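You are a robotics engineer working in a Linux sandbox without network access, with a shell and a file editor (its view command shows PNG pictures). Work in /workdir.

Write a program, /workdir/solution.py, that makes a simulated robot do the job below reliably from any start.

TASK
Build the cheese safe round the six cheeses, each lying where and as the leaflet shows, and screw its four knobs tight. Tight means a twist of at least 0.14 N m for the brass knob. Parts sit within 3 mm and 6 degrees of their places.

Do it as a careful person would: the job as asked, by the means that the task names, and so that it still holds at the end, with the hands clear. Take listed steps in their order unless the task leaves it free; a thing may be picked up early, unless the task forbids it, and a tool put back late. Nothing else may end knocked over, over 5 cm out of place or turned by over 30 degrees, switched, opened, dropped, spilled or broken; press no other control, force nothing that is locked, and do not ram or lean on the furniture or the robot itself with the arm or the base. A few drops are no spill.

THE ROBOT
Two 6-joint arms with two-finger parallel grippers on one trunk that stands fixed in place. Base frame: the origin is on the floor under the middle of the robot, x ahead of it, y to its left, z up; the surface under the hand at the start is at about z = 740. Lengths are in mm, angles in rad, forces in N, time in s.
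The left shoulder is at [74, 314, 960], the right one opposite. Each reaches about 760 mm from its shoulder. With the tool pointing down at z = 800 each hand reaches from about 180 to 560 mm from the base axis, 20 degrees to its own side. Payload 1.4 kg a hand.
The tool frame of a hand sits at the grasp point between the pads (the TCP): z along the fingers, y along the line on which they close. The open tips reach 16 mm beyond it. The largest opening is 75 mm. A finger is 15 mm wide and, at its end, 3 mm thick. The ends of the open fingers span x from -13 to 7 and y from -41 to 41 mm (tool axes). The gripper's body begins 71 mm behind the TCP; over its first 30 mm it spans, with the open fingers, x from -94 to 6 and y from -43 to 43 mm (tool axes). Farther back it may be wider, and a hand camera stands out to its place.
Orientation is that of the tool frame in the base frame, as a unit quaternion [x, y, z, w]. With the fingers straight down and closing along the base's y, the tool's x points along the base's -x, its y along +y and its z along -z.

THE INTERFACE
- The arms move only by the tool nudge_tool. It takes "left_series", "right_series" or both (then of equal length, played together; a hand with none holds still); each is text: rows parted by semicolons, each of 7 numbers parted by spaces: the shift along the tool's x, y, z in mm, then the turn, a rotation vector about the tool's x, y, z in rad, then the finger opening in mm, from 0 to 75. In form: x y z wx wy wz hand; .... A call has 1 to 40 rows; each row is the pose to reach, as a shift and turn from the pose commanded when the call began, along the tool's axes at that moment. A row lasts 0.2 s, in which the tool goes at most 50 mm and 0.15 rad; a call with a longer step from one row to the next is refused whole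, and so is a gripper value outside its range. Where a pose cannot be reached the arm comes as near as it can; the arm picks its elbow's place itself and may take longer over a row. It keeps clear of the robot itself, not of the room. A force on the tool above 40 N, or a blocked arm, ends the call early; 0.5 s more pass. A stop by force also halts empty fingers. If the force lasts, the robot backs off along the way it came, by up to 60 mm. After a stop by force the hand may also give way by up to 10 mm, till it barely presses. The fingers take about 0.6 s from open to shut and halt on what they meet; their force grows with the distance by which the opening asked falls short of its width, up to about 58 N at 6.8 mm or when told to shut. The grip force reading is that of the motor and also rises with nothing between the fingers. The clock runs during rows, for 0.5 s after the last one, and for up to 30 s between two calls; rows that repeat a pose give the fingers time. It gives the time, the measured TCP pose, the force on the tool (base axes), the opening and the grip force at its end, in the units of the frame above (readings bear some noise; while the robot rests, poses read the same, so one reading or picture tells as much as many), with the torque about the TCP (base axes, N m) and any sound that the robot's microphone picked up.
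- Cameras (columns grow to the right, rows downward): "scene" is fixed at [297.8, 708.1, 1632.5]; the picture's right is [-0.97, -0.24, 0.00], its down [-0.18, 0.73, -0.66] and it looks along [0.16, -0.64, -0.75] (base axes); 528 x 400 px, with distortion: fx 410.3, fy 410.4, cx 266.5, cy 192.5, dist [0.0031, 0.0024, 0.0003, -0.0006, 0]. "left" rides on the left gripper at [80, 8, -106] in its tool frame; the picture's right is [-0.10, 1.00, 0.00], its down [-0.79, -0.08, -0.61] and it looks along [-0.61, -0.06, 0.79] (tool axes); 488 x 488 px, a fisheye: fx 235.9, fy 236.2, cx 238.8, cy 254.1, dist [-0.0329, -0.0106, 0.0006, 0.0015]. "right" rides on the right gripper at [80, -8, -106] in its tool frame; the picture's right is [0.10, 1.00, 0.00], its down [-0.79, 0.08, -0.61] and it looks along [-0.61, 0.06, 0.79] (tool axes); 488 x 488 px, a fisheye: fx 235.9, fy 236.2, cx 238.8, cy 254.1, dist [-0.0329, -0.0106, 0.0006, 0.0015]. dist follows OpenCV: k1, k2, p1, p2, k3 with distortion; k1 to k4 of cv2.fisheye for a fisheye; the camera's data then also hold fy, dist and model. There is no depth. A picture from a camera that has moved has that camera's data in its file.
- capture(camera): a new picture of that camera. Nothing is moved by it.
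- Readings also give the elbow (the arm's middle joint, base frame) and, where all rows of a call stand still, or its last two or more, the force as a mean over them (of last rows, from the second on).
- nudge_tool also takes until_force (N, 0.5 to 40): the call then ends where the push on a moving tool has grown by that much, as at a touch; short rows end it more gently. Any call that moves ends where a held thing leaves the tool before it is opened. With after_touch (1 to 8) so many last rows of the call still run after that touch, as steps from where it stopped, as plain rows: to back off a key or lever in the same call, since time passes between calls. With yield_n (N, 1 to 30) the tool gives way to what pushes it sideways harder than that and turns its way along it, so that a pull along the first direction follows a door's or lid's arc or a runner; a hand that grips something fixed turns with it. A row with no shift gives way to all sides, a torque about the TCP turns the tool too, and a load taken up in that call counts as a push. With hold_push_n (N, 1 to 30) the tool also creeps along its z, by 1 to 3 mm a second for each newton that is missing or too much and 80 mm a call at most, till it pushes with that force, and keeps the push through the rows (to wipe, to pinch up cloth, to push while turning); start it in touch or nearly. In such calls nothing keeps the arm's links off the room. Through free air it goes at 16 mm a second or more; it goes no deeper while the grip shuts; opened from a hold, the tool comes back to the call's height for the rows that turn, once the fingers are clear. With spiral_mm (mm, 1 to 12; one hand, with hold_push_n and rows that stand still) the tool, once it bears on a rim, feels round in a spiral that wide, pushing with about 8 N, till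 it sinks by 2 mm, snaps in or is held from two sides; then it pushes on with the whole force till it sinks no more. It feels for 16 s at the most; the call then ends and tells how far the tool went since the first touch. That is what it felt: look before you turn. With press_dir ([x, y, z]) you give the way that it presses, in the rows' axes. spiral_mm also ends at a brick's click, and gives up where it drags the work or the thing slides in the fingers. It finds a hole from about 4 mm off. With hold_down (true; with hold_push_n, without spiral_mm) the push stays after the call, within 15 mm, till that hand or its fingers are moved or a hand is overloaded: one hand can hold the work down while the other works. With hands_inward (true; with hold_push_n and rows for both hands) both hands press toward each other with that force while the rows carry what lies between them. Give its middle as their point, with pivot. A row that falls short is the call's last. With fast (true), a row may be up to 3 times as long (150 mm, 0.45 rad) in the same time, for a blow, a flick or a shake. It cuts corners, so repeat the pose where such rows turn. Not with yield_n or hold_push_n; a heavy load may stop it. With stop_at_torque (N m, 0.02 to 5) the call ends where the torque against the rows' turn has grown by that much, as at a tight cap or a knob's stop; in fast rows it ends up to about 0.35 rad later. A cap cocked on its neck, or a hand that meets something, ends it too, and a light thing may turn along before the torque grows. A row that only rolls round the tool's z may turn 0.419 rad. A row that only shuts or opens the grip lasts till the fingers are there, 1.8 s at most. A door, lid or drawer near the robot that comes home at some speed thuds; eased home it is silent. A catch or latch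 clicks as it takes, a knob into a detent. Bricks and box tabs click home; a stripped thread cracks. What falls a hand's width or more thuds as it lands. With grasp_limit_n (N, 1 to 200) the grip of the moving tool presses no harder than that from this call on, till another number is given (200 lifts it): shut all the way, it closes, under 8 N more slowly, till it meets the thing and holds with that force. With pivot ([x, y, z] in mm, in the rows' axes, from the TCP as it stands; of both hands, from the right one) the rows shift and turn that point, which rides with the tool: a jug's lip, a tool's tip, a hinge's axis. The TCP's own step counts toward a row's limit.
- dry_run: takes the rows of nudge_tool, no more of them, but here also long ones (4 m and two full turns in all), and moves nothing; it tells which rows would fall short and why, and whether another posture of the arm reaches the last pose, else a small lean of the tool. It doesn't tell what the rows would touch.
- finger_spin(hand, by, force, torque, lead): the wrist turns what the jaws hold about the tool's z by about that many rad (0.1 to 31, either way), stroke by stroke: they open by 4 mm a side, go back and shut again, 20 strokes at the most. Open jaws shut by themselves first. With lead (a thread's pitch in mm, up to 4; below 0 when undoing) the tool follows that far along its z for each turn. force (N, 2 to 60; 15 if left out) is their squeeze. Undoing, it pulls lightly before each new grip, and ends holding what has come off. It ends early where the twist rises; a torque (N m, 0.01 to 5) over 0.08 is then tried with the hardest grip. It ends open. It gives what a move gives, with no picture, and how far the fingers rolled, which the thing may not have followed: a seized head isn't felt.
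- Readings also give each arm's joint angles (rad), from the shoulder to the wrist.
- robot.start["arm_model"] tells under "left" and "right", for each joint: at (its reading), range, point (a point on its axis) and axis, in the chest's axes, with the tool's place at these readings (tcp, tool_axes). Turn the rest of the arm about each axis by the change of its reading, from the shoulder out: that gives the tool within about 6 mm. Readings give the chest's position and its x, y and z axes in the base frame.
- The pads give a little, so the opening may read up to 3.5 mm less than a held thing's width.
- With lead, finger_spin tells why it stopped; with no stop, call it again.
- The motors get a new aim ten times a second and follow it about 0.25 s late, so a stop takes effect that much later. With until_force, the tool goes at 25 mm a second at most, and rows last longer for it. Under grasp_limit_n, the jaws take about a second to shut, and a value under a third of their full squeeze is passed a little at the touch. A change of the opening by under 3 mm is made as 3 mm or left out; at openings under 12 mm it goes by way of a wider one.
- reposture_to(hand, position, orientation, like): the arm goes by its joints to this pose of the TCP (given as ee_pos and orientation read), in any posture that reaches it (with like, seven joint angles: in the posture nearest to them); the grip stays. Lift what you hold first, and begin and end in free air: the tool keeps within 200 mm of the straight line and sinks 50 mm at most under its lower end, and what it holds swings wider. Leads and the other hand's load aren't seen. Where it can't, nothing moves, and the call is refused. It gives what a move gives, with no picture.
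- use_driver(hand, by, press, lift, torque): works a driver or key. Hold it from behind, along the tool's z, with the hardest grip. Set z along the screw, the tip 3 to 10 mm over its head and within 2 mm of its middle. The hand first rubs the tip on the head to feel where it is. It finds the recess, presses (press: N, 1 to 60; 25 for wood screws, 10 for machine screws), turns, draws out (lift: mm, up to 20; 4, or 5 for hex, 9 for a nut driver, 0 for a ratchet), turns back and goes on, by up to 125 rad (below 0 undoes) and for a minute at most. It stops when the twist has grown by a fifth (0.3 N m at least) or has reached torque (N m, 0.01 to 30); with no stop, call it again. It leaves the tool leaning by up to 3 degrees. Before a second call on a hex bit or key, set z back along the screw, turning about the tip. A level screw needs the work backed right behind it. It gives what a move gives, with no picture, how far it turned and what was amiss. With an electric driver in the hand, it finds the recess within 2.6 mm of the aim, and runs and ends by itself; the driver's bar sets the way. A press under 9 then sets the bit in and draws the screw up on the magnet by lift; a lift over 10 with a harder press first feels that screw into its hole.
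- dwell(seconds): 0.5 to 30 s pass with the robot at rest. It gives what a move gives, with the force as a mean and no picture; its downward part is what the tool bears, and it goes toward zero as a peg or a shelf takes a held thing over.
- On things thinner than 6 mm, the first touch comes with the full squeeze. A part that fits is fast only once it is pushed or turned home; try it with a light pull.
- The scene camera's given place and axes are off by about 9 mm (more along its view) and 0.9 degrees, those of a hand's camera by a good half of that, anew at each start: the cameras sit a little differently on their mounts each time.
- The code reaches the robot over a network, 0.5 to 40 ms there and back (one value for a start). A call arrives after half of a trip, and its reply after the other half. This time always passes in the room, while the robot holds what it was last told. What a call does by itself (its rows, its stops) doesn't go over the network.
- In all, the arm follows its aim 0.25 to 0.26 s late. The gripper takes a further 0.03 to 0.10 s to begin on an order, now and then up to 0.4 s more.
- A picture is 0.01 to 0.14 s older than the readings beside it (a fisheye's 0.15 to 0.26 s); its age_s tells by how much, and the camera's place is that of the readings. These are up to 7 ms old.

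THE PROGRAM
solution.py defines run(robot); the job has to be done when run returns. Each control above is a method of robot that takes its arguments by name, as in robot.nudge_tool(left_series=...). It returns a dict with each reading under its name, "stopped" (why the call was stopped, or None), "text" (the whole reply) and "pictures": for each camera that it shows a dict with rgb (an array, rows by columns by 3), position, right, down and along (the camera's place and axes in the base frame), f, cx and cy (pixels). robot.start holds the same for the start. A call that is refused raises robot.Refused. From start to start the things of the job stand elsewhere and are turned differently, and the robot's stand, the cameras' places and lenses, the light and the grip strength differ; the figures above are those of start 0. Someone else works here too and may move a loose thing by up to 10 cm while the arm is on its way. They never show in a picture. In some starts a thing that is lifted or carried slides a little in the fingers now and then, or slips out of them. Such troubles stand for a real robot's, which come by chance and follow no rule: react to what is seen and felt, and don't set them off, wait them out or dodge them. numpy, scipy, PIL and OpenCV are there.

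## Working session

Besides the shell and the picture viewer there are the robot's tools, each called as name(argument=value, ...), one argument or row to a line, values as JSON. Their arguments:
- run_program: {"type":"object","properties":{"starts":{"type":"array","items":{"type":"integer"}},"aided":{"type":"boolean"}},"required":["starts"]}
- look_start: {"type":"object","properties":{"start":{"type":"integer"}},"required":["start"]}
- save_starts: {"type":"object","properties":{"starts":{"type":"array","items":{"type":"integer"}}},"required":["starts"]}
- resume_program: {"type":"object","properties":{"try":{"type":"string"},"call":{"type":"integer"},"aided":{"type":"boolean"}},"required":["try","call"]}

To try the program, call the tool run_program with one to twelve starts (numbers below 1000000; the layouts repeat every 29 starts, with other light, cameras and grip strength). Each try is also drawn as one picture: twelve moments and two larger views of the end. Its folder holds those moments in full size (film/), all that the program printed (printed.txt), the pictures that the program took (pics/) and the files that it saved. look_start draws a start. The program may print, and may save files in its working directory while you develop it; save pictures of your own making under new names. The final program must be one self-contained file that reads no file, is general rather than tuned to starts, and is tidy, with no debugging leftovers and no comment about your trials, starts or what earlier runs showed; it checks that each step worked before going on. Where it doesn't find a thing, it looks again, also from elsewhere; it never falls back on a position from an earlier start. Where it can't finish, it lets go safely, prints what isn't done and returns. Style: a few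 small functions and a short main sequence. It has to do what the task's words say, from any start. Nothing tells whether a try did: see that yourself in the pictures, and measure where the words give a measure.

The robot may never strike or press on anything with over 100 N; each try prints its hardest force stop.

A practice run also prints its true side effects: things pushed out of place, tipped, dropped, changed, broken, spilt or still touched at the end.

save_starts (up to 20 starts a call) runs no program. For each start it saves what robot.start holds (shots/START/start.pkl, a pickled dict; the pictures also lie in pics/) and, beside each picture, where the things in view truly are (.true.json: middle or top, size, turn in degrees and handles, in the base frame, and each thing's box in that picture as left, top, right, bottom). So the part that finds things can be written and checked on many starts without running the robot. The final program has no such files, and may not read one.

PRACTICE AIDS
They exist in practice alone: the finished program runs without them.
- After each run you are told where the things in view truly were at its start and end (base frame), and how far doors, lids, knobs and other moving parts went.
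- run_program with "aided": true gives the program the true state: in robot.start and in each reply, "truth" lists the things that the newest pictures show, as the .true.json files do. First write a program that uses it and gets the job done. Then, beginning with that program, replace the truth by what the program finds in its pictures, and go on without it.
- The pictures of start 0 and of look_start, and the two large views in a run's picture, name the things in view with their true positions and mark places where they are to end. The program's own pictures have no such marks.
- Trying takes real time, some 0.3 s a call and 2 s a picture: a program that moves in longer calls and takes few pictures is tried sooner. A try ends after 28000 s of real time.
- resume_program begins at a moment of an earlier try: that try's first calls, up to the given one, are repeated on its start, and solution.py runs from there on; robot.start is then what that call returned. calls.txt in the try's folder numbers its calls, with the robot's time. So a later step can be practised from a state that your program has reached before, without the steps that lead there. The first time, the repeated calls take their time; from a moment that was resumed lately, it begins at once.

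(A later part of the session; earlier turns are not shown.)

```bash
cd /workdir && cat src/e_*.py src/f_*.py
```

```text
# ---------------------------------------------------------------- moving the arms

class Trouble(Exception):
    """A step did not go as planned."""


def eased(n):
    t = np.arange(1, n + 1) / n
    return t - np.sin(2 * np.pi * t) / (4 * np.pi)


def play(moves, rest=1, **options):
    """Sends a row for each commanded pose of one or both arms; tells whether all rows ran."""
    moves = {arm: np.array([*aims] + [aims[-1]] * rest) for arm, aims in moves.items()}
    first = next(iter(moves))
    for k in range(0, len(moves[first]), 40):
        for arm, aims in moves.items():
            rows = np.round([(*D[:3, 3], *rotvec(D[:3, :3]), arm.opening) for D in inv(arm.aim) @ aims[k:k + 40]], 5)
            options[arm.hand + "_series"] = "; ".join(" ".join("%.5f" % v for v in row) for row in rows)
            arm.aim = arm.aim @ twist(rows[-1, :6])
        reply = first.robot.nudge_tool(**options)
        for arm in first.belief.arms:
            arm.read(reply)
        if reply["stopped"] or "out of reach" in reply["text"]:
            for arm in moves:
                arm.aim = fk(arm.side, arm.q)
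            return False
    return True


class Arm(Linkage):
    """One arm. Poses given to it are true poses in the room; `aim` is the command, in the terms of its readings."""

    def __init__(self, robot, belief, hand):
        self.robot, self.hand, self.side, self.opening, self.held = robot, hand, SIDE[hand], 75.0, None
        self.aim = self.as_read(robot.start)
        mount = inv(self.aim) @ self.camera_of(robot.start["pictures"][hand])
        super().__init__(belief, self.side, ik(self.side, self.aim)[0], mount)

    @staticmethod
    def camera_of(data):
        return pose(data["position"], np.column_stack([data["right"], data["down"], data["along"]]))

    def as_read(self, reply):
        return pose(reply[self.hand + "_ee_pos"], fk(self.side, np.delete(reply[self.hand + "_joint angles"], 2))[:3, :3])

    def read(self, reply):
        self.set_reading(ik(self.side, self.as_read(reply))[0], reply[self.hand + "_width"])

    def reach(self, T):
        """How far one or many poses lie inside the arm's limits and clear of the robot's chest."""
        q, margin = ik(self.side, inv(self.foot.pose()) @ T, self.belief.mean[self.offset])
        wrist = np.maximum(T[..., :3, :] @ (-44, 0, -166.3, 1) - (130, np.inf, 900), 0)
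        return np.min([margin, 2 * (1.2 - q[..., 0]), np.linalg.norm(wrist, axis=-1) / 100 - 1.05], 0)

    def joints_for(self, T):
        q = ik(self.side, inv(self.foot.pose()) @ T)[0]
        return q - self.error(gravity(*chain(self.side, q)))

    def pose_at(self, q):
        return self.foot.pose() @ fk(self.side, q + self.error(self.load))

    def aim_for(self, T):
        return fk(self.side, self.joints_for(T))

    def lag(self):
        """How far the tool trails its command."""
        return self.aim[:3, 3] - fk(self.side, self.q)[:3, 3]

    def follow(self, path):
        """Goes smoothly along a path of closely spaced joint angles."""
        poses = [fk(self.side, q) for q in path]
        steps = np.column_stack([[*map(gap, poses, poses[1:])], np.abs(np.diff(path, axis=0))]) / ((45,) + (0.14,) * 7)
        rows = np.cumsum([0, *steps.max(1)])
        times = eased(int(1.5 * rows[-1]) + 2) * rows[-1]
        return play({self: [fk(self.side, q) for q in np.transpose([np.interp(times, rows, v) for v in path.T])]})

    def glide(self, aim, step=12.0, **options):
        """Changes the command along a straight line, by about `step` mm a row."""
        d, a = gap(self.aim, aim)
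        return play({self: [between(self.aim, aim, t) for t in eased(int(max(d / step, a / 0.08)) + 2)]}, **options)

    def line(self, T, step=12.0, **options):
        return self.glide(self.aim_for(T), step, **options)

    def nudge(self, shift, turn=(0, 0, 0), step=12.0, **options):
        """Changes the command by a shift and a turn in the room's axes."""
        return self.glide(pose(self.aim[:3, 3] + shift, rot(turn) @ self.aim[:3, :3]), step, **options)

    def miss(self, T):
        """The shift and the turn that would bring the tool to a pose."""
        here = self.pose()
        return T[:3, 3] - here[:3, 3], rotvec(T[:3, :3] @ here[:3, :3].T)

    def settle(self, T, tolerance=0.8, tries=3):
        for _ in range(tries):
            shift, turn = self.miss(T)
            if np.hypot(np.linalg.norm(shift), 70 * np.linalg.norm(turn)) < tolerance:
                break
            self.nudge(0.7 * shift, 0.7 * turn)

    def open(self, width):
        self.opening = float(np.clip(width, 0, 75))
        play({self: [self.aim]}, rest=0)

    def grip(self, force):
        self.opening = 0.0
        play({self: [self.aim]}, rest=1, grasp_limit_n=force)

    def look(self):
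        data = self.robot.capture(camera=self.hand)["pictures"][self.hand]
        self.set_reading(ik(self.side, self.camera_of(data) @ inv(self.mount))[0], self.width)
        return Picture(data, self)


# ---------------------------------------------------------------- grasps

Grasps = namedtuple("Grasps", "pick held width cost")  # tool poses in the thing's frame, as taken and once lifted


def pinch(point, yaw, tilt, lean=0.0):
    """The tool pose that puts the pads' ends round a point."""
    return pose(point, tool_frame(yaw * DEG, tilt * DEG, lean * DEG)) @ pose(-10 * EZ)


def side_grasps(height, sides, tilts=range(-20, 61, 10), skews=(0,)):
    """Grasps across upright sides, each given as (yaw, width, x, y). A skewed grasp turns the thing as it shuts."""
    for (yaw, width, x, y), half_turn, tilt, skew in itertools.product(sides, (0, 180), tilts, skews):
        point = (x, y, max(height, 4.2 + 6 * np.cos(tilt * DEG) + 6.5 * abs(np.sin(tilt * DEG))))
        yield (pinch(point, yaw + half_turn + skew, tilt), pinch(point, yaw + half_turn, tilt),
               width * (1 + abs(skew) / 75), ((tilt - 15) / 30) ** 2 + abs(skew) / 4)


def round_grasps(height, width):
    return side_grasps(height, [(yaw, width, 0, 0) for yaw in range(0, 180, 15)])


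def log_grasps():
    for yaw, tilt, lean in itertools.product((90, 270), range(-20, 61, 10), range(-30, 31, 15)):
        tool = pose((0, 0, 15), rot(lean * DEG * EY)) @ pinch((0, 0, 0), yaw, tilt)
        yield tool, tool, 32, ((tilt - 15) / 30) ** 2 + (lean / 15) ** 2


def panel_grasps():
    """Pinches on the top bar. One that leans lets the panel swing into line with the pads as it leaves its slot."""
    for yaw, tilt, lean in itertools.product((0, 180), range(-20, 61, 10), range(-50, 51, 5)):
        held = pinch((0, 0, PANEL_HEIGHT - 8), yaw, tilt)
        swing = pose((0, 0, PANEL_HEIGHT - 3), rot(lean * DEG * EX)) @ pose((0, 0, 3 - PANEL_HEIGHT))
        yield swing @ held, held, 8 + abs(lean) / 12, ((tilt - 15) / 30) ** 2 + (lean / 25) ** 2


GRASPS = {kind: Grasps(*map(np.array, zip(*grasps))) for kind, grasps in {
    "white": round_grasps(13, 46), "yellow": round_grasps(11, 46), "knob": round_grasps(11, 22),
    "roof": round_grasps(21, 23), "log": log_grasps(), "short": panel_grasps(), "long": panel_grasps(),
    "square": side_grasps(10, [(0, 46, 0, 0), (90, 46, 0, 0)], skews=(0, -20, 20)),
    "pyramid": side_grasps(9, [(0, 46, 0, 0), (90, 46, 0, 0)], skews=(0, -20, 20)),
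    "heart": side_grasps(10, [(90, 50, 0, 8)], skews=(0, -20, 20)),
    "shelf": side_grasps(SHELF_TOP - 8, [(0, 49, 0, 0)]),
    "post": side_grasps(POST_HEIGHT - 28, [(0, 26, 0, 0), (90, 26, 0, 0)])}.items()}


def wall_grasps():
    """Pinches on the base's walls, with one finger in a socket."""
    for (x, y), yaw, tilt in itertools.product(CORNERS, range(0, 360, 90), range(10, 51, 5)):
        out = np.sign((x, y)) * 14.25 * ((1, 0) if yaw % 180 else (0, 1))
        tool = pinch((x + out[0], y + out[1], BASE_TOP + 3), yaw, tilt) @ pose((1, 0, -1))
        yield tool, tool, 11.5, ((tilt - 25) / 20) ** 2


GRASPS["base"] = Grasps(*map(np.array, zip(*wall_grasps())))


# ---------------------------------------------------------------- room to move

MARGINS = (1, 2, 4, 7, 12, 20)
FINGER_GAP = 5.0


class Terrain:
    """Height maps, a cell to the mm, of all that stands in the room; each is widened by one of the margins."""

    def __init__(self, fixed, things):
        top = fixed.copy()
        solids = [apply(t.pose(), s.rings.reshape(-1, 3)) for t in things for s in t.shape.solids if len(s.rings) > 1]
        for P in sorted(solids, key=lambda P: P[:, 2].max()):
            cv2.fillConvexPoly(top, cv2.convexHull(np.int32(P[:, 1::-1] - GRID[0, 0, ::-1] + 0.5)), P[:, 2].max())
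        self.maps = [cv2.dilate(top, cv2.getStructuringElement(cv2.MORPH_ELLIPSE, (2 * m + 1,) * 2)) for m in MARGINS]

    def clearance(self, P, drop=0.0):
        """The widest margin that each cloud of points keeps, if they all sank by `drop`."""
        i, j = (np.clip(P[..., k] - GRID[0, 0, k] + 0.5, 0, self.maps[0].shape[k] - 1).astype(int) for k in (0, 1))
        return np.take((0, *MARGINS), sum((top[i, j] < P[..., 2] - drop).all(-1) for top in self.maps))


def placed(cloud, poses):
    return cloud @ np.swapaxes(poses[..., :3, :3], -1, -2) + poses[..., None, :3, 3]


def hand_cloud(opening):
    """Points on the hand for one or many openings."""
    clouds = [SHAPES[kind].cloud for kind in ("finger+", "finger-", "palm")]
    side = np.repeat([0.5, -0.5, 0], [len(c) for c in clouds])
    return np.vstack(clouds) + np.multiply.outer(opening, side)[..., None] * EY


HAND_SAG = np.clip(0.06 * np.linalg.norm(hand_cloud(0) - 16 * EZ, axis=1), 0.5, 8)


def above(tools, by):
    """Poses drawn back from grasps: upward, and a little along the fingers."""
    return shifted(tools, by * unit(EZ - 0.8 * tools[..., :3, 2]))


def awkwardness(arm, tools, opening, rise, terrain=None):
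    """A cost for each tool pose that grows near the arm's limits and near obstacles; infinite where it won't do."""
    margin = np.min([arm.reach(T) for T in (tools, shifted(tools, rise * EZ), above(tools, 35))], 0)
    cost = np.where(margin > 0.05, 0.15 / np.maximum(margin, 0.05), np.inf)
    if terrain:
        fits = np.isfinite(cost)
        cloud = hand_cloud(np.broadcast_to(opening, cost.shape)[fits])
        room = np.min([terrain.clearance(placed(cloud, T), HAND_SAG) for T in (tools[fits], above(tools[fits], 20))], 0)
        cost[fits] += np.where(room > 0, 8 / np.maximum(room, 1), np.inf)
    return cost


def arm_balls(arm, q):
    """Centres of balls of 50 mm radius that cover an arm and its hand."""
    points, axes, T = chain(arm.side, q + arm.error(arm.load))
    hand = [(-44, 0, -125), (-44, 0, -75), (-10, 0, -30), (25, 0, -125), (85, 0, -120)]
    return apply(arm.foot.pose(), np.vstack([link_balls(points, axes)[0], apply(T, hand)]))


def path_room(arm, path, terrain):
    """The least clearance along a path, as a share of what is wanted there; less is wanted near its ends."""
    tools, cloud = np.array([arm.pose_at(q) for q in path]), hand_cloud(max(arm.width, arm.opening))
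    if arm.held:
        cloud = np.vstack([cloud, apply(arm.held.local(), arm.held.shape.cloud)])
    P = placed(cloud, tools)
    wanted = 0.12 * np.minimum(*(np.linalg.norm(P - end, axis=2).max(1) for end in P[[0, -1]]))
    share = terrain.clearance(P, np.minimum(wanted, 15)[:, None]) / np.clip(wanted, 0.1, 12)
    for other in arm.belief.arms:
        if other is not arm:
            mine = np.concatenate([P[:, ::8], [arm_balls(arm, q) for q in path]], 1)
            apart = np.linalg.norm(mine[:, :, None] - arm_balls(other, other.q), axis=3).min(2) - 50
            apart[:, P[:, ::8].shape[1]:] -= 50
            share = np.minimum(share, apart.min(1) / np.clip(wanted, 0.1, 25))
    return share[wanted > 1.5].min(initial=1)


def route(arm, goal, terrain):
    """A smooth path in joint space to a pose; it rises over what is in the way."""
    ends, rng = np.array([ik(arm.side, arm.aim)[0], arm.joints_for(goal)]), np.random.default_rng(0)
    t, best = np.linspace(0, 1, 41)[:, None], (0, None)
    blend = np.array([1, 5, 10, 10, 5, 1]) * t ** np.arange(6) * (1 - t) ** np.arange(5, -1, -1)
    for n in range(80):
        vias = []
        for q in ends:
            T, rise = fk(arm.side, q), min(25 * n, 260) * rng.uniform(0.2, 1)
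            inward = unit(((60, 300 * arm.side, 0) - T[:3, 3]) * (1, 1, 0)) * rng.uniform(-0.1, 0.7)
            via = ik(arm.side, shifted(T, rise * (EZ + inward)))[0]
            vias += [np.clip(via, Q_LOW + (0, 0, 0.35, 0, 0, 0), Q_HIGH - 0.03)] * 2
        path = blend @ [ends[0], *vias, ends[1]]
        best = max(best, (path_room(arm, path, terrain), path), key=lambda option: option[0])
        if best[0] > 0.95 - n / 100:
            return best[1]
    raise Trouble("no free path for the %s arm" % arm.hand)
```

```bash
cd /workdir && cat src/g_*.py
```

```text
# ---------------------------------------------------------------- the work place

VIEWS = (((420, 60, 1070), -9, 30, 0), ((400, 170, 1020), -50, 25, 10), ((340, 60, 990), 14, 8, -8),
         ((330, 330, 1010), 6, 10, 0), ((440, 380, 1010), -6, 32, 0), ((390, 430, 1000), -75, 15, 20))
CHEESES = ("pyramid", "white", "yellow", "heart", "log", "square")


class Job:
    """The arms, the things, and the room round them."""

    def __init__(self, robot):
        self.belief = Belief()
        self.arms = self.left, self.right = [Arm(robot, self.belief, hand) for hand in SIDE]
        kinds = ("base", "roof", "shelf", "post rack", "panel rack", *CHEESES) + ("knob", "post") * 4 + ("short", "long") * 2
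        self.things = self.belief.things = [Frame(self.belief, kind) for kind in kinds]
        self.base, self.roof, self.shelf, post_rack, panel_rack = self.things[:5]
        for post, x in zip(self.all("post"), (-75, -25, 25, 75)):
            post.put(post_rack, flat(x, 0, POST_RACK_TOP), spread(0.5, 0.5, 0.5, 0.7, 0.7, 2))
        for panel, y in zip(self.all("short") + self.all("long"), (-57, -19, 19, 57)):
            panel.put(panel_rack, flat(0, y, 6), spread(3, 0.5, 0.5, 1, 0.2, 0.3))
        self.table = self.fixed = None

    def all(self, *kinds):
        return [t for t in self.things if t.kind in kinds]

    def on_table(self):
        return [t for t in self.things if t.known and t.parent is None]

    def map_room(self, table):
        """Notes where the table is, and keeps the hands off the leaflet, the wall and the robot's own body."""
        x, y = np.moveaxis(GRID, 2, 0)
        tall = (~table & (x > np.percentile(x[table], 35))) | (np.hypot(x - 65, np.abs(y) - 300) < 85)
        top = np.where(tall, 1100, np.where((x < 150) & (np.abs(y) < 450), 915, TABLE))
        self.table, self.fixed = table, np.int16(np.kron(top, np.ones((int(CELL),) * 2)))

    def terrain(self, *without):
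        standing = [t for t in self.belief.bodies() if t in self.things and t.parent not in self.arms]
        return Terrain(self.fixed, [t for t in standing if t not in without])

    def go(self, arm, T):
        if not arm.follow(route(arm, T, self.terrain())):
            raise Trouble("the %s arm was stopped on its way" % arm.hand)

    def park(self, arm):
        if gap(arm.pose(), parking(arm))[0] > 30:
            self.go(arm, parking(arm))

    def other(self, arm):
        return self.right if arm is self.left else self.left


def parking(arm):
    return pose((300, 500 * arm.side, 1010), tool_frame(0.5 * arm.side, 0.2))


def sweep(arm, T):
    """Goes to a pose high over the table."""
    arm.follow(np.linspace(ik(arm.side, arm.aim)[0], arm.joints_for(T), 20))


def survey(job):
    """Photographs the table with both hands, calibrates them on the base, and finds all things."""
    pictures = []
    sweep(job.left, parking(job.left))
    for arm in (job.right, job.left):
        own = []
        for (x, y, z), yaw, tilt, lean in VIEWS:
            turned = tool_frame(yaw * arm.side * DEG, tilt * DEG, lean * arm.side * DEG)
            sweep(arm, pose((x, y * arm.side - 40, z), turned))
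            own.append(arm.look())
        sweep(arm, parking(arm))
        pictures.append(own)
    now = [(arm.q, arm.width) for arm in job.arms]
    for own in pictures:
        best_fit(own[0].recall(), own[0].arm.parts, 12, 0.8)
        find([job.base], own[:1], lying(30, 8))
        note(np.array([best_fit(picture.recall(), picture.arm.parts + [job.base], 8) for picture in own]))
    note(np.array([best_fit(picture.recall(), [job.base], 8) for picture in pictures[0]]))
    pictures = sum(pictures, [])
    small = CHEESES + ("knob",)
    for kinds, least in ((("roof", "shelf"), 0.5), (("post rack",), 0.5), (("panel rack",), 0.5), (small, 0.62), (small, 0.55)):
        missing = [t for t in job.all(*kinds) if not t.known]
        if missing:
            find(missing, pictures, least=least)
    job.map_room(Overhead(pictures).table_top(job.on_table()))
    for arm, reading in zip(job.arms, now):
        arm.set_reading(*reading)
    for t in job.things:
        note(t.kind, t.known and brief(t.pose()))


def observe(arm, *things):
    """Takes a picture and fits the things to it; tells how well each matched."""
    picture = arm.look()
    scores = fit(picture, [*things, *arm.parts])
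    snap(picture, [*things, *arm.parts])
    note("  see", arm.hand, *["%s %.2f/%d" % (t.kind, *v) for t, v in scores.items()])
    return [overall([scores.get(t, (0, 0))]) for t in things]


# ---------------------------------------------------------------- choosing how to move a thing

Move = namedtuple("Move", "cost arm grasp goal")
TURNS = {"knob": 12, "white": 12, "yellow": 12, "square": 4, "pyramid": 4, "heart": 1, "post": 1}
LIFT = {"post": 24, "short": 18, "long": 18}
DROP = {"post": 24, "short": 116, "long": 116, "shelf": 50, "roof": 28}
FORCE = {"post": 40, "short": 12, "long": 12, "shelf": 30, "roof": 40, "knob": 20}


def alike(kind, T):
    """All poses in which a thing looks the same as in this one."""
    n = TURNS.get(kind, 2)
    return np.array([T @ flat(0, 0, 0, 2 * np.pi * k / n) for k in range(n)])


def taking(arm, kind, T, terrain=None):
    grasps = GRASPS[kind]
    return grasps.cost + awkwardness(arm, T[..., None, :, :] @ grasps.pick, grasps.width + 2 * FINGER_GAP, LIFT.get(kind, 10), terrain)


def leaving(arm, kind, goals, g, terrain=None):
    return awkwardness(arm, goals @ GRASPS[kind].held[g], GRASPS[kind].width[g] + 6, DROP.get(kind, 15), terrain)


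def plan_move(job, thing, goals, penalty=0.0):
    """The easiest arm, grasp and goal by which to move a thing in one go."""
    terrain, best = job.terrain(thing), Move(np.inf, None, None, None)
    for arm in job.arms:
        take = taking(arm, thing.kind, thing.pose(), terrain)
        usable = np.flatnonzero(np.isfinite(take))
        before = take[usable] + np.reshape(penalty, (-1, 1)) + np.zeros((len(goals), 1))
        bound = before + leaving(arm, thing.kind, goals[:, None], usable)
        for chunk in np.array_split(np.argsort(bound, None), bound.size // 100 + 1):
            k, u = np.unravel_index(chunk, bound.shape) if bound.size else ([], [])
            if not len(k) or bound[k[0], u[0]] + 0.4 > best.cost or np.isinf(bound[k[0], u[0]]):
                break
            cost = before[k, u] + leaving(arm, thing.kind, goals[k], usable[u], terrain)
            if cost.min() < best.cost:
                best = Move(cost.min(), arm, usable[u[cost.argmin()]], goals[k[cost.argmin()]])
    return best


def plan_stopover(job, thing, goals, keep_free):
    """A move to a free spot on the table from which the thing can go on to its goal."""
    kind, taken = thing.kind, covered([t for t in job.on_table() if t is not thing]) | keep_free
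    edge, room = (cv2.distanceTransform(np.uint8(m), cv2.DIST_L2, 3) * CELL - thing.shape.high[:2].max() for m in (job.table, ~taken))
    spots = np.argwhere(((edge > 20) & (room > 20))[::7, ::7] & (GRID[::7, ::7, 0] < 640)) * 7
    spots = spots[np.argsort(np.linalg.norm(GRID[tuple(spots.T)] - (thing.pose()[:2, 3] + goals[0, :2, 3]) / 2, axis=1))[:120]]
    yaws = [0] if TURNS.get(kind) == 12 else np.arange(0, 2 * np.pi / TURNS.get(kind, 2) - 0.1, np.pi / 6)
    stops = np.array([flat(*GRID[i, j], TABLE, yaw) for i, j in spots for yaw in yaws])
    every, terrain = np.arange(len(GRASPS[kind].cost)), job.terrain(thing)
    onward = np.min([(taking(arm, kind, stops) + np.min([leaving(arm, kind, goal, every, terrain) for goal in goals], 0)).min(1)
                     for arm in job.arms], 0)
    stops = np.array([alike(kind, T) for T in stops])
    penalty = np.minimum(onward, 50) + np.repeat(60 / np.minimum(room[tuple(spots.T)], 60), len(yaws))
    return plan_move(job, thing, stops.reshape(-1, 4, 4), np.repeat(penalty, stops.shape[1]))


# ---------------------------------------------------------------- taking and leaving

def reach_for(job, arm, thing, g):
    """Brings the open fingers round a thing, after a close look at it."""
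    grasps = GRASPS[thing.kind]
    arm.opening = grasps.width[g] + 2 * FINGER_GAP
    back = max(35, thing.shape.high[2] - grasps.pick[g, 2, 3] + 32)
    job.go(arm, above(thing.pose() @ grasps.pick[g], back))
    before = thing.pose()
    if thing.parent is None:
        thing.move_to(None, lying(3, 3))
    match = observe(arm, thing)[0]
    note("  moved", brief(inv(before) @ thing.pose()))
    if match < 0.4:
        raise Trouble("the %s is not where it was" % thing.kind)
    T = thing.pose() @ grasps.pick[g]
    arm.line(T)
    arm.settle(T)
    note("  at grasp", brief(inv(T) @ arm.pose()), "lag", arm.lag())


def pick(job, arm, thing, g):
    job.park(job.other(arm))
    reach_for(job, arm, thing, g)
    grasps = GRASPS[thing.kind]
    off = inv(arm.pose()) @ thing.pose() @ grasps.pick[g]
    arm.grip(FORCE.get(thing.kind, 3.5))
    note("  grip", arm.width, arm.robot.last[arm.hand + "_grip_force"])
    if abs(arm.width - grasps.width[g]) > 12:
        raise Trouble("the fingers missed the " + thing.kind)
    slip = twist(np.array([off[0, 3], 0, off[2, 3], 0, rotvec(off[:3, :3])[1], 0]))
    arm.held = thing.put(arm, slip @ inv(grasps.held[g]), spread(1.5, 0.5, 1, 1, 2, 1), pose(10 * EZ))
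    T = shifted(arm.pose(), LIFT.get(thing.kind, 8) * EZ)
    arm.line(T, 6)
    note("  lifted", brief(inv(T) @ arm.pose()), "lag", arm.lag(), arm.width)
    arm.line(above(T, 25))
    observe(arm, thing)
    note("  in hand", job.belief.mean[thing.index] / spread(1, 1, 1, 1, 1, 1), "lag", arm.lag(), arm.width)


def release(job, arm, parent):
    """Lets go and draws the hand back."""
    thing, arm.held = arm.held, None
    T = thing.pose() if parent is None else inv(parent.pose()) @ thing.pose()
    thing.put(parent, T, spread(1.5, 1.5, 1, 1, 1, 2))
    arm.open(arm.width + 8)
    back = max(35, thing.shape.high[2] - (arm.pose() - thing.pose())[2, 3] + 28)
    arm.line(above(arm.pose(), back))


def holding(arm, goal, height=0.0):
    """The tool pose that holds the thing in the hand at some height over its goal."""
    return shifted(goal, height * EZ) @ inv(arm.held.local())


def line_up(job, arm, parent, local, heights):
    """Brings the held thing down over its place by these heights, with a look at each."""
    goal = (lambda: local) if parent is None else (lambda: parent.pose() @ local)
    job.go(arm, holding(arm, goal(), heights[0]))
    for height in heights:
        if height != heights[0]:
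            arm.line(holding(arm, goal(), height), 8)
            arm.settle(holding(arm, goal(), height))
        if parent:
            observe(arm, arm.held, parent)
            note("  over", height, brief(inv(goal()) @ arm.held.pose()))
    return goal()


def lay(job, arm, parent, local):
    """Sets the held thing down on a flat top."""
    thing = arm.held
    goal = line_up(job, arm, parent, local, (DROP.get(thing.kind, 15) + 10, 5))
    arm.settle(holding(arm, goal, 4), 0.5)
    arm.nudge(-5 * EZ, step=3)
    note("  down", brief(inv(goal) @ thing.pose()), "lag", arm.lag())
    release(job, arm, parent)
    T = thing.local()
    thing.put(parent, flat(*T[:2, 3], local[2, 3], yaw_of(T)), lying(1.5, 2))
    observe(arm, thing, *([parent] if parent else []))
    note("  left at", brief(inv(local) @ thing.local()))


def set_aside(job, thing, goals, keep_free):
    move = plan_stopover(job, thing, goals, keep_free)
    note("ASIDE", thing.kind, move.cost, move.arm and move.arm.hand, move.grasp, move.arm and brief(move.goal))
    if move.arm is None:
        raise Trouble("the %s is out of reach" % thing.kind)
    pick(job, move.arm, thing, move.grasp)
    lay(job, move.arm, None, move.goal)


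def fetch(job, thing, parent, local):
    """Takes a thing up in a grasp that suits its place; tells the arm, and the place as it is to be turned."""
    goals = alike(thing.kind, parent.pose() @ local)
    move = plan_move(job, thing, goals)
    if move.cost > 9 and thing.kind not in LIFT:
        set_aside(job, thing, goals, False)
        move = plan_move(job, thing, goals)
    note("FETCH", thing.kind, move.cost, move.arm and move.arm.hand, move.grasp, move.arm and brief(move.goal))
    if move.arm is None:
        raise Trouble("the %s is out of reach" % thing.kind)
    local = inv(parent.pose()) @ move.goal
    pick(job, move.arm, thing, move.grasp)
    return move.arm, local


# ---------------------------------------------------------------- bringing the base within reach

POST_PLACES = [flat(*corner, BASE_TOP, k * np.pi / 2) for k, corner in enumerate(CORNERS)]
PANEL_PLACES = {"long": [flat(0, y, BASE_TOP) for y in (-75, 75)],
                "short": [flat(x, 0, BASE_TOP, np.pi / 2) for x in (-100, 100)]}
ROOF_PLACE = flat(0, 0, BASE_TOP + POST_HEIGHT)
KNOB_PLACES = [flat(*corner, BASE_TOP + POST_HEIGHT + ROOF_THICK) for corner in CORNERS]
PLACES = {"white": flat(-52, 0, BASE_TOP), "pyramid": flat(0, 0, BASE_TOP), "yellow": flat(52, 0, BASE_TOP),
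          "shelf": flat(0, 0, BASE_TOP), "heart": flat(-52, 0, BASE_TOP + SHELF_TOP),
          "log": flat(0, 0, BASE_TOP + SHELF_TOP), "square": flat(52, 0, BASE_TOP + SHELF_TOP)}


def pairing(job, kind, places, sites):
    """For each site of the base, the least cost of bringing the things of a kind to these places, and their order."""
    every, arm = np.arange(len(GRASPS[kind].cost)), job.left
    take = np.array([taking(arm, kind, thing.pose()) for thing in job.all(kind)])
    leave = np.array([np.min([leaving(arm, kind, (sites @ T)[:, None], every) for T in alike(kind, place)], 0) for place in places])
    cost = np.minimum((take[:, None, None] + leave).min(-1), 30)
    orders = list(itertools.permutations(range(len(places))))
    totals = np.array([cost[order, range(len(places))].sum(0) for order in orders])
    return totals.min(0), np.array(orders)[totals.argmin(0)]


def choose_site(job):
    """Where on the table the safe is easiest to build."""
    start = job.base.pose()
    sites = np.array([flat(x, y, TABLE, yaw_of(start) + turn * DEG) for x in range(330, 560, 15)
                      for y in range(-220, 130, 15) for turn in range(-30, 31, 15)])
    big = [t for t in job.on_table() if t.kind not in CHEESES + ("knob", "base")]
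    edge, room = (cv2.distanceTransform(np.uint8(m), cv2.DIST_L2, 3) * CELL for m in (job.table, ~covered(big)))
    outline = job.base.shape.cloud[job.base.shape.cloud[:, 2] < 1][::2]

    def least(distance, poses):
        return distance[tuple(np.moveaxis(np.int32((placed(outline, poses)[..., :2] - GRID[0, 0]) / CELL + 0.5), -1, 0))].min(-1)
    sites = sites[(least(edge, sites) > 5) & (least(room, sites) > 15)]
    ways = np.array([[between(start, site, t) for t in np.linspace(0.15, 1, 7)] for site in sites])
    cost = 100.0 * (least(room, ways).min(1) < min(10, least(room, start) - 3)) + 60 / least(room, sites)
    cost += np.linalg.norm(sites[:, :3, 3] - start[:3, 3], axis=1) / 50
    for kind, places in (("post", POST_PLACES), *PANEL_PLACES.items()):
        cost += pairing(job, kind, places, sites)[0]
    every = np.arange(len(GRASPS["knob"].cost))
    for place in KNOB_PLACES:
        cost += 2 * np.min([(leaving(arm, "knob", (sites @ place)[:, None], every) + GRASPS["knob"].cost).min(1) for arm in job.arms], 0)
    note("site", brief(sites[cost.argmin()]), cost.min(), len(sites))
    return sites[cost.argmin()]


def plan_pull(job, site):
    """A wall for each hand, and the pose up to which they can pull the base toward its site."""
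    grasps, terrain = GRASPS["base"], job.terrain(job.base)
    way = np.array([between(job.base.pose(), site, t) for t in np.linspace(0, 1, 6)])
    tools = way[:, None] @ grasps.pick
    left, right = (np.maximum.accumulate(awkwardness(arm, tools, 22, 0, terrain) + grasps.cost) for arm in job.arms)
    for k in range(len(way) - 1, 0, -1):
        cost = left[k][:, None] + right[k]
        for pair in zip(*np.unravel_index(np.argsort(cost, None)[:np.isfinite(cost).sum()], cost.shape)):
            balls = [np.array([arm_balls(arm, arm.joints_for(tools[n, g])) for n in (0, k)]) for arm, g in zip(job.arms, pair)]
            if np.linalg.norm(balls[0][:, None] - balls[1][:, :, None], axis=3).min() > 125:
                note("pull", k, pair, cost[pair])
                return dict(zip(job.arms, pair)), way[k]
    raise Trouble("the base is out of reach")


def pull_base(job, site):
    """Slides the base with both hands, each pinching the wall of a socket."""
    base, (walls, goal) = job.base, plan_pull(job, site)
    for arm, g in walls.items():
        reach_for(job, arm, base, g)
        arm.nudge(-3 * EZ)
        note("  pressed", brief(inv(base.pose() @ GRASPS["base"].pick[g]) @ arm.pose()), arm.lag())
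        arm.grip(60)
        note("  grip", arm.width)
        if not 7 < arm.width < 14:
            raise Trouble("the fingers missed the base's wall")
    holds, start = {arm: inv(base.pose()) @ arm.pose() for arm in walls}, base.pose()
    n = int(max(gap(start, goal)[0] / 9, gap(start, goal)[1] / 0.03)) + 3
    play({arm: [arm.aim_for(between(start, goal, t) @ hold) for t in eased(n)] for arm, hold in holds.items()})
    for _ in range(4):
        misses = {arm: arm.miss(goal @ hold)[0] * (1, 1, 0) for arm, hold in holds.items()}
        note("  pulled", *misses.values(), *[arm.lag() for arm in holds], *[arm.width for arm in holds])
        if np.abs([*misses.values()]).max() < 4:
            break
        play({arm: [shifted(arm.aim, miss * t) for t in eased(4)] for arm, miss in misses.items()})
    play({arm: [between(arm.aim, fk(arm.side, arm.q), t) for t in eased(3)] for arm in holds})
    here, there = (np.array([T[:2, 3] @ (1, 1j) for T in poses]) for poses in ([arm.pose() for arm in holds], holds.values()))
    turn = np.diff(here)[0] / np.diff(there)[0]
    centre = here.mean() - turn / abs(turn) * there.mean()
    base.put(None, flat(centre.real, centre.imag, TABLE, np.angle(turn)), lying(3, 1.5))
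    for arm in holds:
        arm.open(18)
        arm.line(above(arm.pose(), 50))
        observe(arm, base)
    note("  base at", brief(base.pose()), brief(goal))


def bring_base(job):
    site, lane = choose_site(job), np.zeros(GRID.shape[:2], bool)
    for t in np.linspace(0, 1, 12):
        lane |= covered([job.base], between(job.base.pose(), site, t))
    lane = cv2.dilate(np.uint8(lane), cv2.getStructuringElement(cv2.MORPH_ELLIPSE, (15, 15))) > 0
    for thing in job.all(*CHEESES, "knob"):
        if (covered([thing]) & lane).any():
            set_aside(job, thing, alike(thing.kind, site @ PLACES.get(thing.kind, ROOF_PLACE)), lane)
    checkpoint(job, "cleared")
    for _ in range(3):
        if gap(job.base.pose(), site)[0] > 12 or gap(job.base.pose(), site)[1] > 0.1:
            pull_base(job, site)
```

```bash
cd /workdir && cat src/x_log.py src/x2.py go.sh build.sh ed.py dev.py
```

```text
import pickle, time, os, io, json
class Spy:
    def __init__(s, robot, n=0): s.r, s.start, s.Refused, s.log, s.n = robot, robot.start, robot.Refused, [robot.start], n
    def __getattr__(s, name):
        def call(**kw):
            s.n += 1
            r = getattr(s.r, name)(**kw); k = dict(r, call=name, args=kw, n=s.n)
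            k.pop("pictures", None); k.pop("truth", None)
            if "t" in r: Spy.t = r["t"]
            if r.get("stopped") or "out of reach" in r.get("text", ""): note("!!", r.get("stopped"), [l for l in r["text"].split("\n") if "reach" in l])
            s.log.append(k); s.last = r; return r
        return call
Spy.t, Spy.robot = 0, None
T0 = time.time()
np.set_printoptions(precision=2, suppress=True, linewidth=200)
def note(*a):
    with open("notes.txt", "a") as f:
        print("[%4d %5.0f]" % (Spy.robot.n, Spy.t), *[round(float(x), 2) if isinstance(x, (float, np.floating)) else x for x in a], file=f)
Picture.__getstate__ = lambda s: {k: v for k, v in s.__dict__.items() if k != "rgb"}
Picture.__setstate__ = lambda s, d: s.__dict__.update(d, rgb=cv2.GaussianBlur(d["raw"].astype(np.float32), (0, 0), 0.6))
class Dump(pickle.Pickler):
    def persistent_id(s, o):
        if isinstance(o, Spy): return "robot"
        if isinstance(o, Shape): return "shape:" + next(k for k, v in SHAPES.items() if v is o)
        if isinstance(o, type) and globals().get(o.__name__) is o and o.__module__ == Spy.__module__: return "class:" + o.__name__
class Load(pickle.Unpickler):
    def persistent_load(s, k):
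        return Spy.robot if k == "robot" else SHAPES[k[6:]] if k.startswith("shape:") else globals()[k[6:]]
def checkpoint(job, name):
    import gzip
    with gzip.open("ck_%s.pkl" % name, "wb", 1) as f: Dump(f).dump((Spy.robot.n, job))
    note("CHECKPOINT", name)
def restore(path):
    import gzip
    n, job = Load(gzip.open(path, "rb")).load()
    if Spy.robot: Spy.robot.n = n
    job.map_room(job.table)
    return job
def snap(picture, bodies):
    os.makedirs("snaps", exist_ok=True)
    rows = []
    for b, (i, s) in visible_edges(picture, bodies).items():
        uv, nrm, J = edge_geometry(picture, b, i); o, w = search_edges(picture, uv, nrm, s, np.full(len(i), .7))
        rows.append((b.kind, uv.astype(np.float32), w.astype(np.float16)))
    pickle.dump((cv2.imencode(".jpg", picture.raw[..., ::-1], [1, 95])[1], rows), open("snaps/%04d.pkl" % Spy.robot.n, "wb"))
def brief(T):
    return np.append(T[:3, 3], rotvec(T[:3, :3]) / DEG).round(1)
def run(robot):
    conf = json.load(open("/workdir/tmp/conf.json"))
    Spy.robot = robot = Spy(robot)
    try:
        job = restore(conf["load"]) if conf.get("load") else None
        experiment(robot, job)
    except Exception:
        import traceback; note(traceback.format_exc()); print(traceback.format_exc()[-600:])
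    finally:
        pickle.dump(robot.log[1:], open("log.pkl", "wb")); note("real time", time.time() - T0, "cpu", time.process_time())
def plug(job, arm, parent, local, depth):
    thing = arm.held
    goal = line_up(job, arm, parent, local, (depth + 18, depth + 4))
    for dx, dy in [(0, 0), (1.3, 0), (-1.3, 0), (0, 1.3), (0, -1.3), (2.6, 0), (-2.6, 0)]:
        ahead = unit(arm.pose()[:3, 0] * (1, 1, 0)); at = shifted(goal, dx * ahead + dy * np.cross(EZ, ahead))
        arm.settle(holding(arm, at, depth + 2.5), 0.5)
        note("  try", dx, dy, brief(inv(goal) @ thing.pose()))
        arm.nudge(-7 * EZ, step=2)
        note("   ->", brief(inv(goal) @ thing.pose()), arm.lag())
        if (thing.pose() - goal)[2, 3] < depth - 3.0: break
        observe(arm, thing, parent); note("   ->", brief(inv(parent.pose() @ local) @ thing.pose()))
        arm.nudge(7 * EZ)
    else: raise Trouble("no")
    while arm.lag()[2] > -7:
        arm.nudge(-(4 if depth < 30 or (thing.pose() - goal)[2, 3] < 22 else 20) * EZ, step=4); note("   ..", brief(inv(goal) @ thing.pose()), arm.lag(), np.array(arm.robot.last[arm.hand + "_wrist_force"]), [l for l in arm.robot.last["text"].split("\n") if "sound" in l or "click" in l])
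    observe(arm, thing, parent); note("   home", brief(inv(parent.pose() @ local) @ thing.pose()))
    arm.glide(fk(arm.side, arm.q))
    release(job, arm, parent)
    observe(arm, thing, parent); note("  left at", brief(inv(local) @ thing.local()))
def experiment(robot, job):
    order = pairing(job, "post", POST_PLACES, job.base.pose()[None])[1][0]
    todo = sorted(zip([job.all("post")[i] for i in order], POST_PLACES), key=lambda p: -np.linalg.norm((job.base.pose() @ p[1])[:2, 3] - (60, 300)))
    for post, place in todo:
        arm, local = fetch(job, post, job.base, place)
        plug(job, arm, job.base, local, TENON)
    checkpoint(job, "posts")
#!/bin/bash
# usage: go.sh experiment [run checkpoint [start]]
cd /workdir; ./build.sh $1 >/dev/null
if [ -n "$2" ]; then d=$(ls -d runs/$(printf %03d $2)_start${4:-*}); echo "{\"load\": \"/workdir/$d/ck_$3.pkl\"}" > tmp/conf.json; echo $d $(grep "CHECKPOINT $3\$" $d/notes.txt); else echo '{}' > tmp/conf.json; fi
#!/bin/bash
# usage: build.sh [experiment file]
cd /workdir
if [ -n "$1" ]; then cat src/[a-h]_*.py src/x_log.py src/$1.py > solution.py; else cat src/[a-h]_*.py > solution.py; fi
python -c "import ast;ast.parse(open('solution.py').read())"; wc -l solution.py
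def sub(f,*pairs):
    f='/workdir/src/'+[x for x in __import__('os').listdir('/workdir/src') if x.startswith(f)][0]; s=open(f).read()
    for a,b in zip(pairs[::2],pairs[1::2]):
        assert a in s,(f,a); s=s.replace(a,b)
    open(f,'w').write(s)
def cut(f,a,b,new):
    f='/workdir/src/'+[x for x in __import__('os').listdir('/workdir/src') if x.startswith(f)][0]; s=open(f).read()
    i=s.index(a); j=s.index(b,i) if b else len(s); open(f,'w').write(s[:i]+new+s[j:])
import glob, pickle, json, os, sys, time
from tools import montage
for f in sorted(glob.glob('/workdir/src/[a-h]_*.py')): exec(compile(open(f).read(),f,'exec'))
np.set_printoptions(precision=2,suppress=True,linewidth=170)
def start(s): return pickle.load(open('/workdir/shots/%d/start.pkl'%s,'rb'))
def log(run,s='*'): return pickle.load(open(glob.glob('/workdir/runs/%03d_start%s/log.pkl'%(run,s))[0],'rb'))
def cam_pose(p): return pose(p["position"], np.column_stack([p["right"], p["down"], p["along"]]))
def truth(s):
    T=[]
    for f in glob.glob('/workdir/shots/%d/pics/*.true.json'%(s%29)):
        for t in json.load(open(f))['things']:
            if not any(u['name']==t['name'] and np.linalg.norm(np.subtract(u['centre'],t['centre']))<3 for u in T): T.append(t)
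    return T
def reading(r,h):
    T=fk(SIDE[h],np.delete(r[h+'_joint angles'],2)); T[:3,3]=r[h+'_ee_pos']; return T
def world(r):
    b=Belief(); arms={}
    for h in SIDE:
        T=reading(r,h); arms[h]=Linkage(b,SIDE[h],ik(SIDE[h],T)[0],inv(T)@cam_pose(r['pictures'][h]))
    return b,arms
def take(arm,p,w=75.0):
    arm.set_reading(ik(arm.side,cam_pose(p)@inv(arm.mount))[0],w); return Picture(p,arm)
def overlay(pic,bodies,scale=3,box=None,found=True):
    im=(255*(pic.raw[...,::-1]/255.)**.75).astype(np.uint8)
    if box is None: box=(0,0,488,488)
    x0,y0,x1,y1=box
    im=cv2.resize(im[y0:y1,x0:x1],None,fx=scale,fy=scale,interpolation=cv2.INTER_CUBIC)
    for b,(i,s) in visible_edges(pic,bodies).items():
        uv,n,J=edge_geometry(pic,b,i); o,w=search_edges(pic,uv,n,s,np.full(len(i),.7))
        for p,ww in zip(uv,w):
            cv2.circle(im,tuple((((p-(x0,y0)+.5)*scale-.5)*16).astype(int)),16 if scale<5 else 24,(0,255,0) if ww>.5 else (0,0,255),-1,cv2.LINE_AA,4)
    return im[::-1,::-1].copy()
def crop(pic,body,bodies=None,size=480):
    uv=pic.project(apply(inv(pic.arm.camera.pose())@body.pose(),body.shape.points)); c=(uv.min(0)+uv.max(0))/2; r=int(min(243,(uv.max(0)-uv.min(0)).max()/2+6))
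    c=np.clip(c,r,488-r).astype(int)
    im=overlay(pic,bodies or [body],size/(2*r),(c[0]-r,c[1]-r,c[0]+r,c[1]+r)); return cv2.resize(im,(size,size))
KIND={'short gauze panel':'short','marble base':'base','wooden roof':'roof','round white cheese':'white','log cheese':'log','slatted shelf':'shelf','heart cheese':'heart','long gauze panel':'long','grooved post':'post','pyramid cheese':'pyramid','round yellow cheese':'yellow','square cheese':'square'}
def true_pose(t):
    k=KIND[t['name']]; return flat(*t['centre'][:2],t['foot_top_z'][0]+(TENON if k=='post' else 0),t['yaw']*DEG)
def from_truth(b,T):
    for t in T:
        k=KIND[t['name']]; b.things.append(Frame(b,k).put(None,true_pose(t),lying(.6,.5) if k not in('post','short','long') else spread(.6,.6,1.5,.5,.5,.5)))
    for k,ns in (('post rack',('post',)),('panel rack',('short','long'))):
        P=[t.pose() for t in b.things if t.kind in ns]
        if len(P)==4: b.things.append(Frame(b,k).put(None,flat(*np.mean(P,0)[:2,3],TABLE,yaw_of(P[0])),lying(1,.6)))
def shots(L):
    last=L[0]
    for r in L:
        if 'left_width' in r: last=r
        for h,p in r.get('pictures',{}).items():
            if h in SIDE: yield h,p,last
def retake(arms,h,p,last):
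    for o in SIDE:
        if o!=h: arms[o].set_reading(ik(SIDE[o],reading(last,o))[0],last[o+'_width'])
    return take(arms[h],p,last[h+'_width'])
def pixel_rays(pic,uv):
    d=(uv-pic.centre)/pic.focal; r=np.linalg.norm(d,axis=-1)+1e-9; t=r.copy()
    for _ in range(6): t=r/np.polyval([*pic.dist[::-1],1],t*t)
    return np.concatenate([d*(np.sin(t)/r)[...,None],np.cos(t)[...,None]],-1)
def paint_samples(pic):
    uv=np.stack(np.meshgrid(np.arange(0,488,2.),np.arange(0,340,2.)),-1); C=pic.arm.camera.pose()
    R=pixel_rays(pic,uv).reshape(-1,3)@C[:3,:3].T; d,p,u=cast_rays(pic,R); X=C[:3,3]+R*d[:,None]
    code=(p*3+np.where(u>.9,0,np.where(abs(u)<.35,1,2))).reshape(uv.shape[:2]).astype(np.uint8); k=np.ones((3,3),np.uint8)
    ok=((cv2.erode(code,k)==cv2.dilate(code,k))&pic.shows(uv)).ravel()&(d<600)&((p!=0)|((X[:,0]>330)&(X[:,0]<700)&(X[:,1]>-550)&(X[:,1]<450)))
    return code.ravel()[ok],tone(pic.rgb[:340:2,::2]).reshape(-1,3)[ok]
def log(run,s='*'):
    L=pickle.load(open(glob.glob('/workdir/runs/%03d_start%s/log.pkl'%(run,s))[0],'rb'))
    for r in L:
        for p in r.get('pictures',{}).values():
            if p['rgb'].ndim<3: p['rgb']=cv2.imdecode(p['rgb'],1)
    return L
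exec(compile(open('/workdir/src/x_log.py').read(),'x_log','exec'))
def note(*a): print(*[round(float(x), 2) if isinstance(x, (float, np.floating)) else x for x in a])
def rdir(run,s='*'): return glob.glob('/workdir/runs/%03d_start%s'%(run,s))[0]
def ck(run,name,s='*'): return restore(rdir(run,s)+'/ck_%s.pkl'%name)
def snaps(run,ns,s='*',cols=3,size=520,kinds=None,dots=True,half=None):
    ims=[]
    for n in ns:
        j,rows=pickle.load(open(rdir(run,s)+'/snaps/%04d.pkl'%n,'rb')); im=(255*(cv2.imdecode(j,1)/255.)**.7).astype(np.uint8)
        sel=[r[1] for r in rows if (r[0] in kinds if kinds else not r[0].startswith('finger'))] or [np.array([[0,0],[487,487.]])]
        uv=np.vstack(sel); c=(uv.min(0)+uv.max(0))/2; r=half or int(min(243,(uv.max(0)-uv.min(0)).max()/2+25)); c=np.clip(c,r,488-r).astype(int); k=size/(2*r)
        im=cv2.resize(im[c[1]-r:c[1]+r,c[0]-r:c[0]+r],(size,size),interpolation=cv2.INTER_CUBIC)
        for kind,uv,w in rows*dots:
            for p,ww in zip(uv,w): cv2.circle(im,tuple((((p-c+r+.5)*k-.5)*16).astype(int)),18,(0,255,0) if ww>.5 else (0,0,255),-1,cv2.LINE_AA,4)
        ims.append(im[::-1,::-1].copy())
    montage(ims,cols,labels=ns)
```

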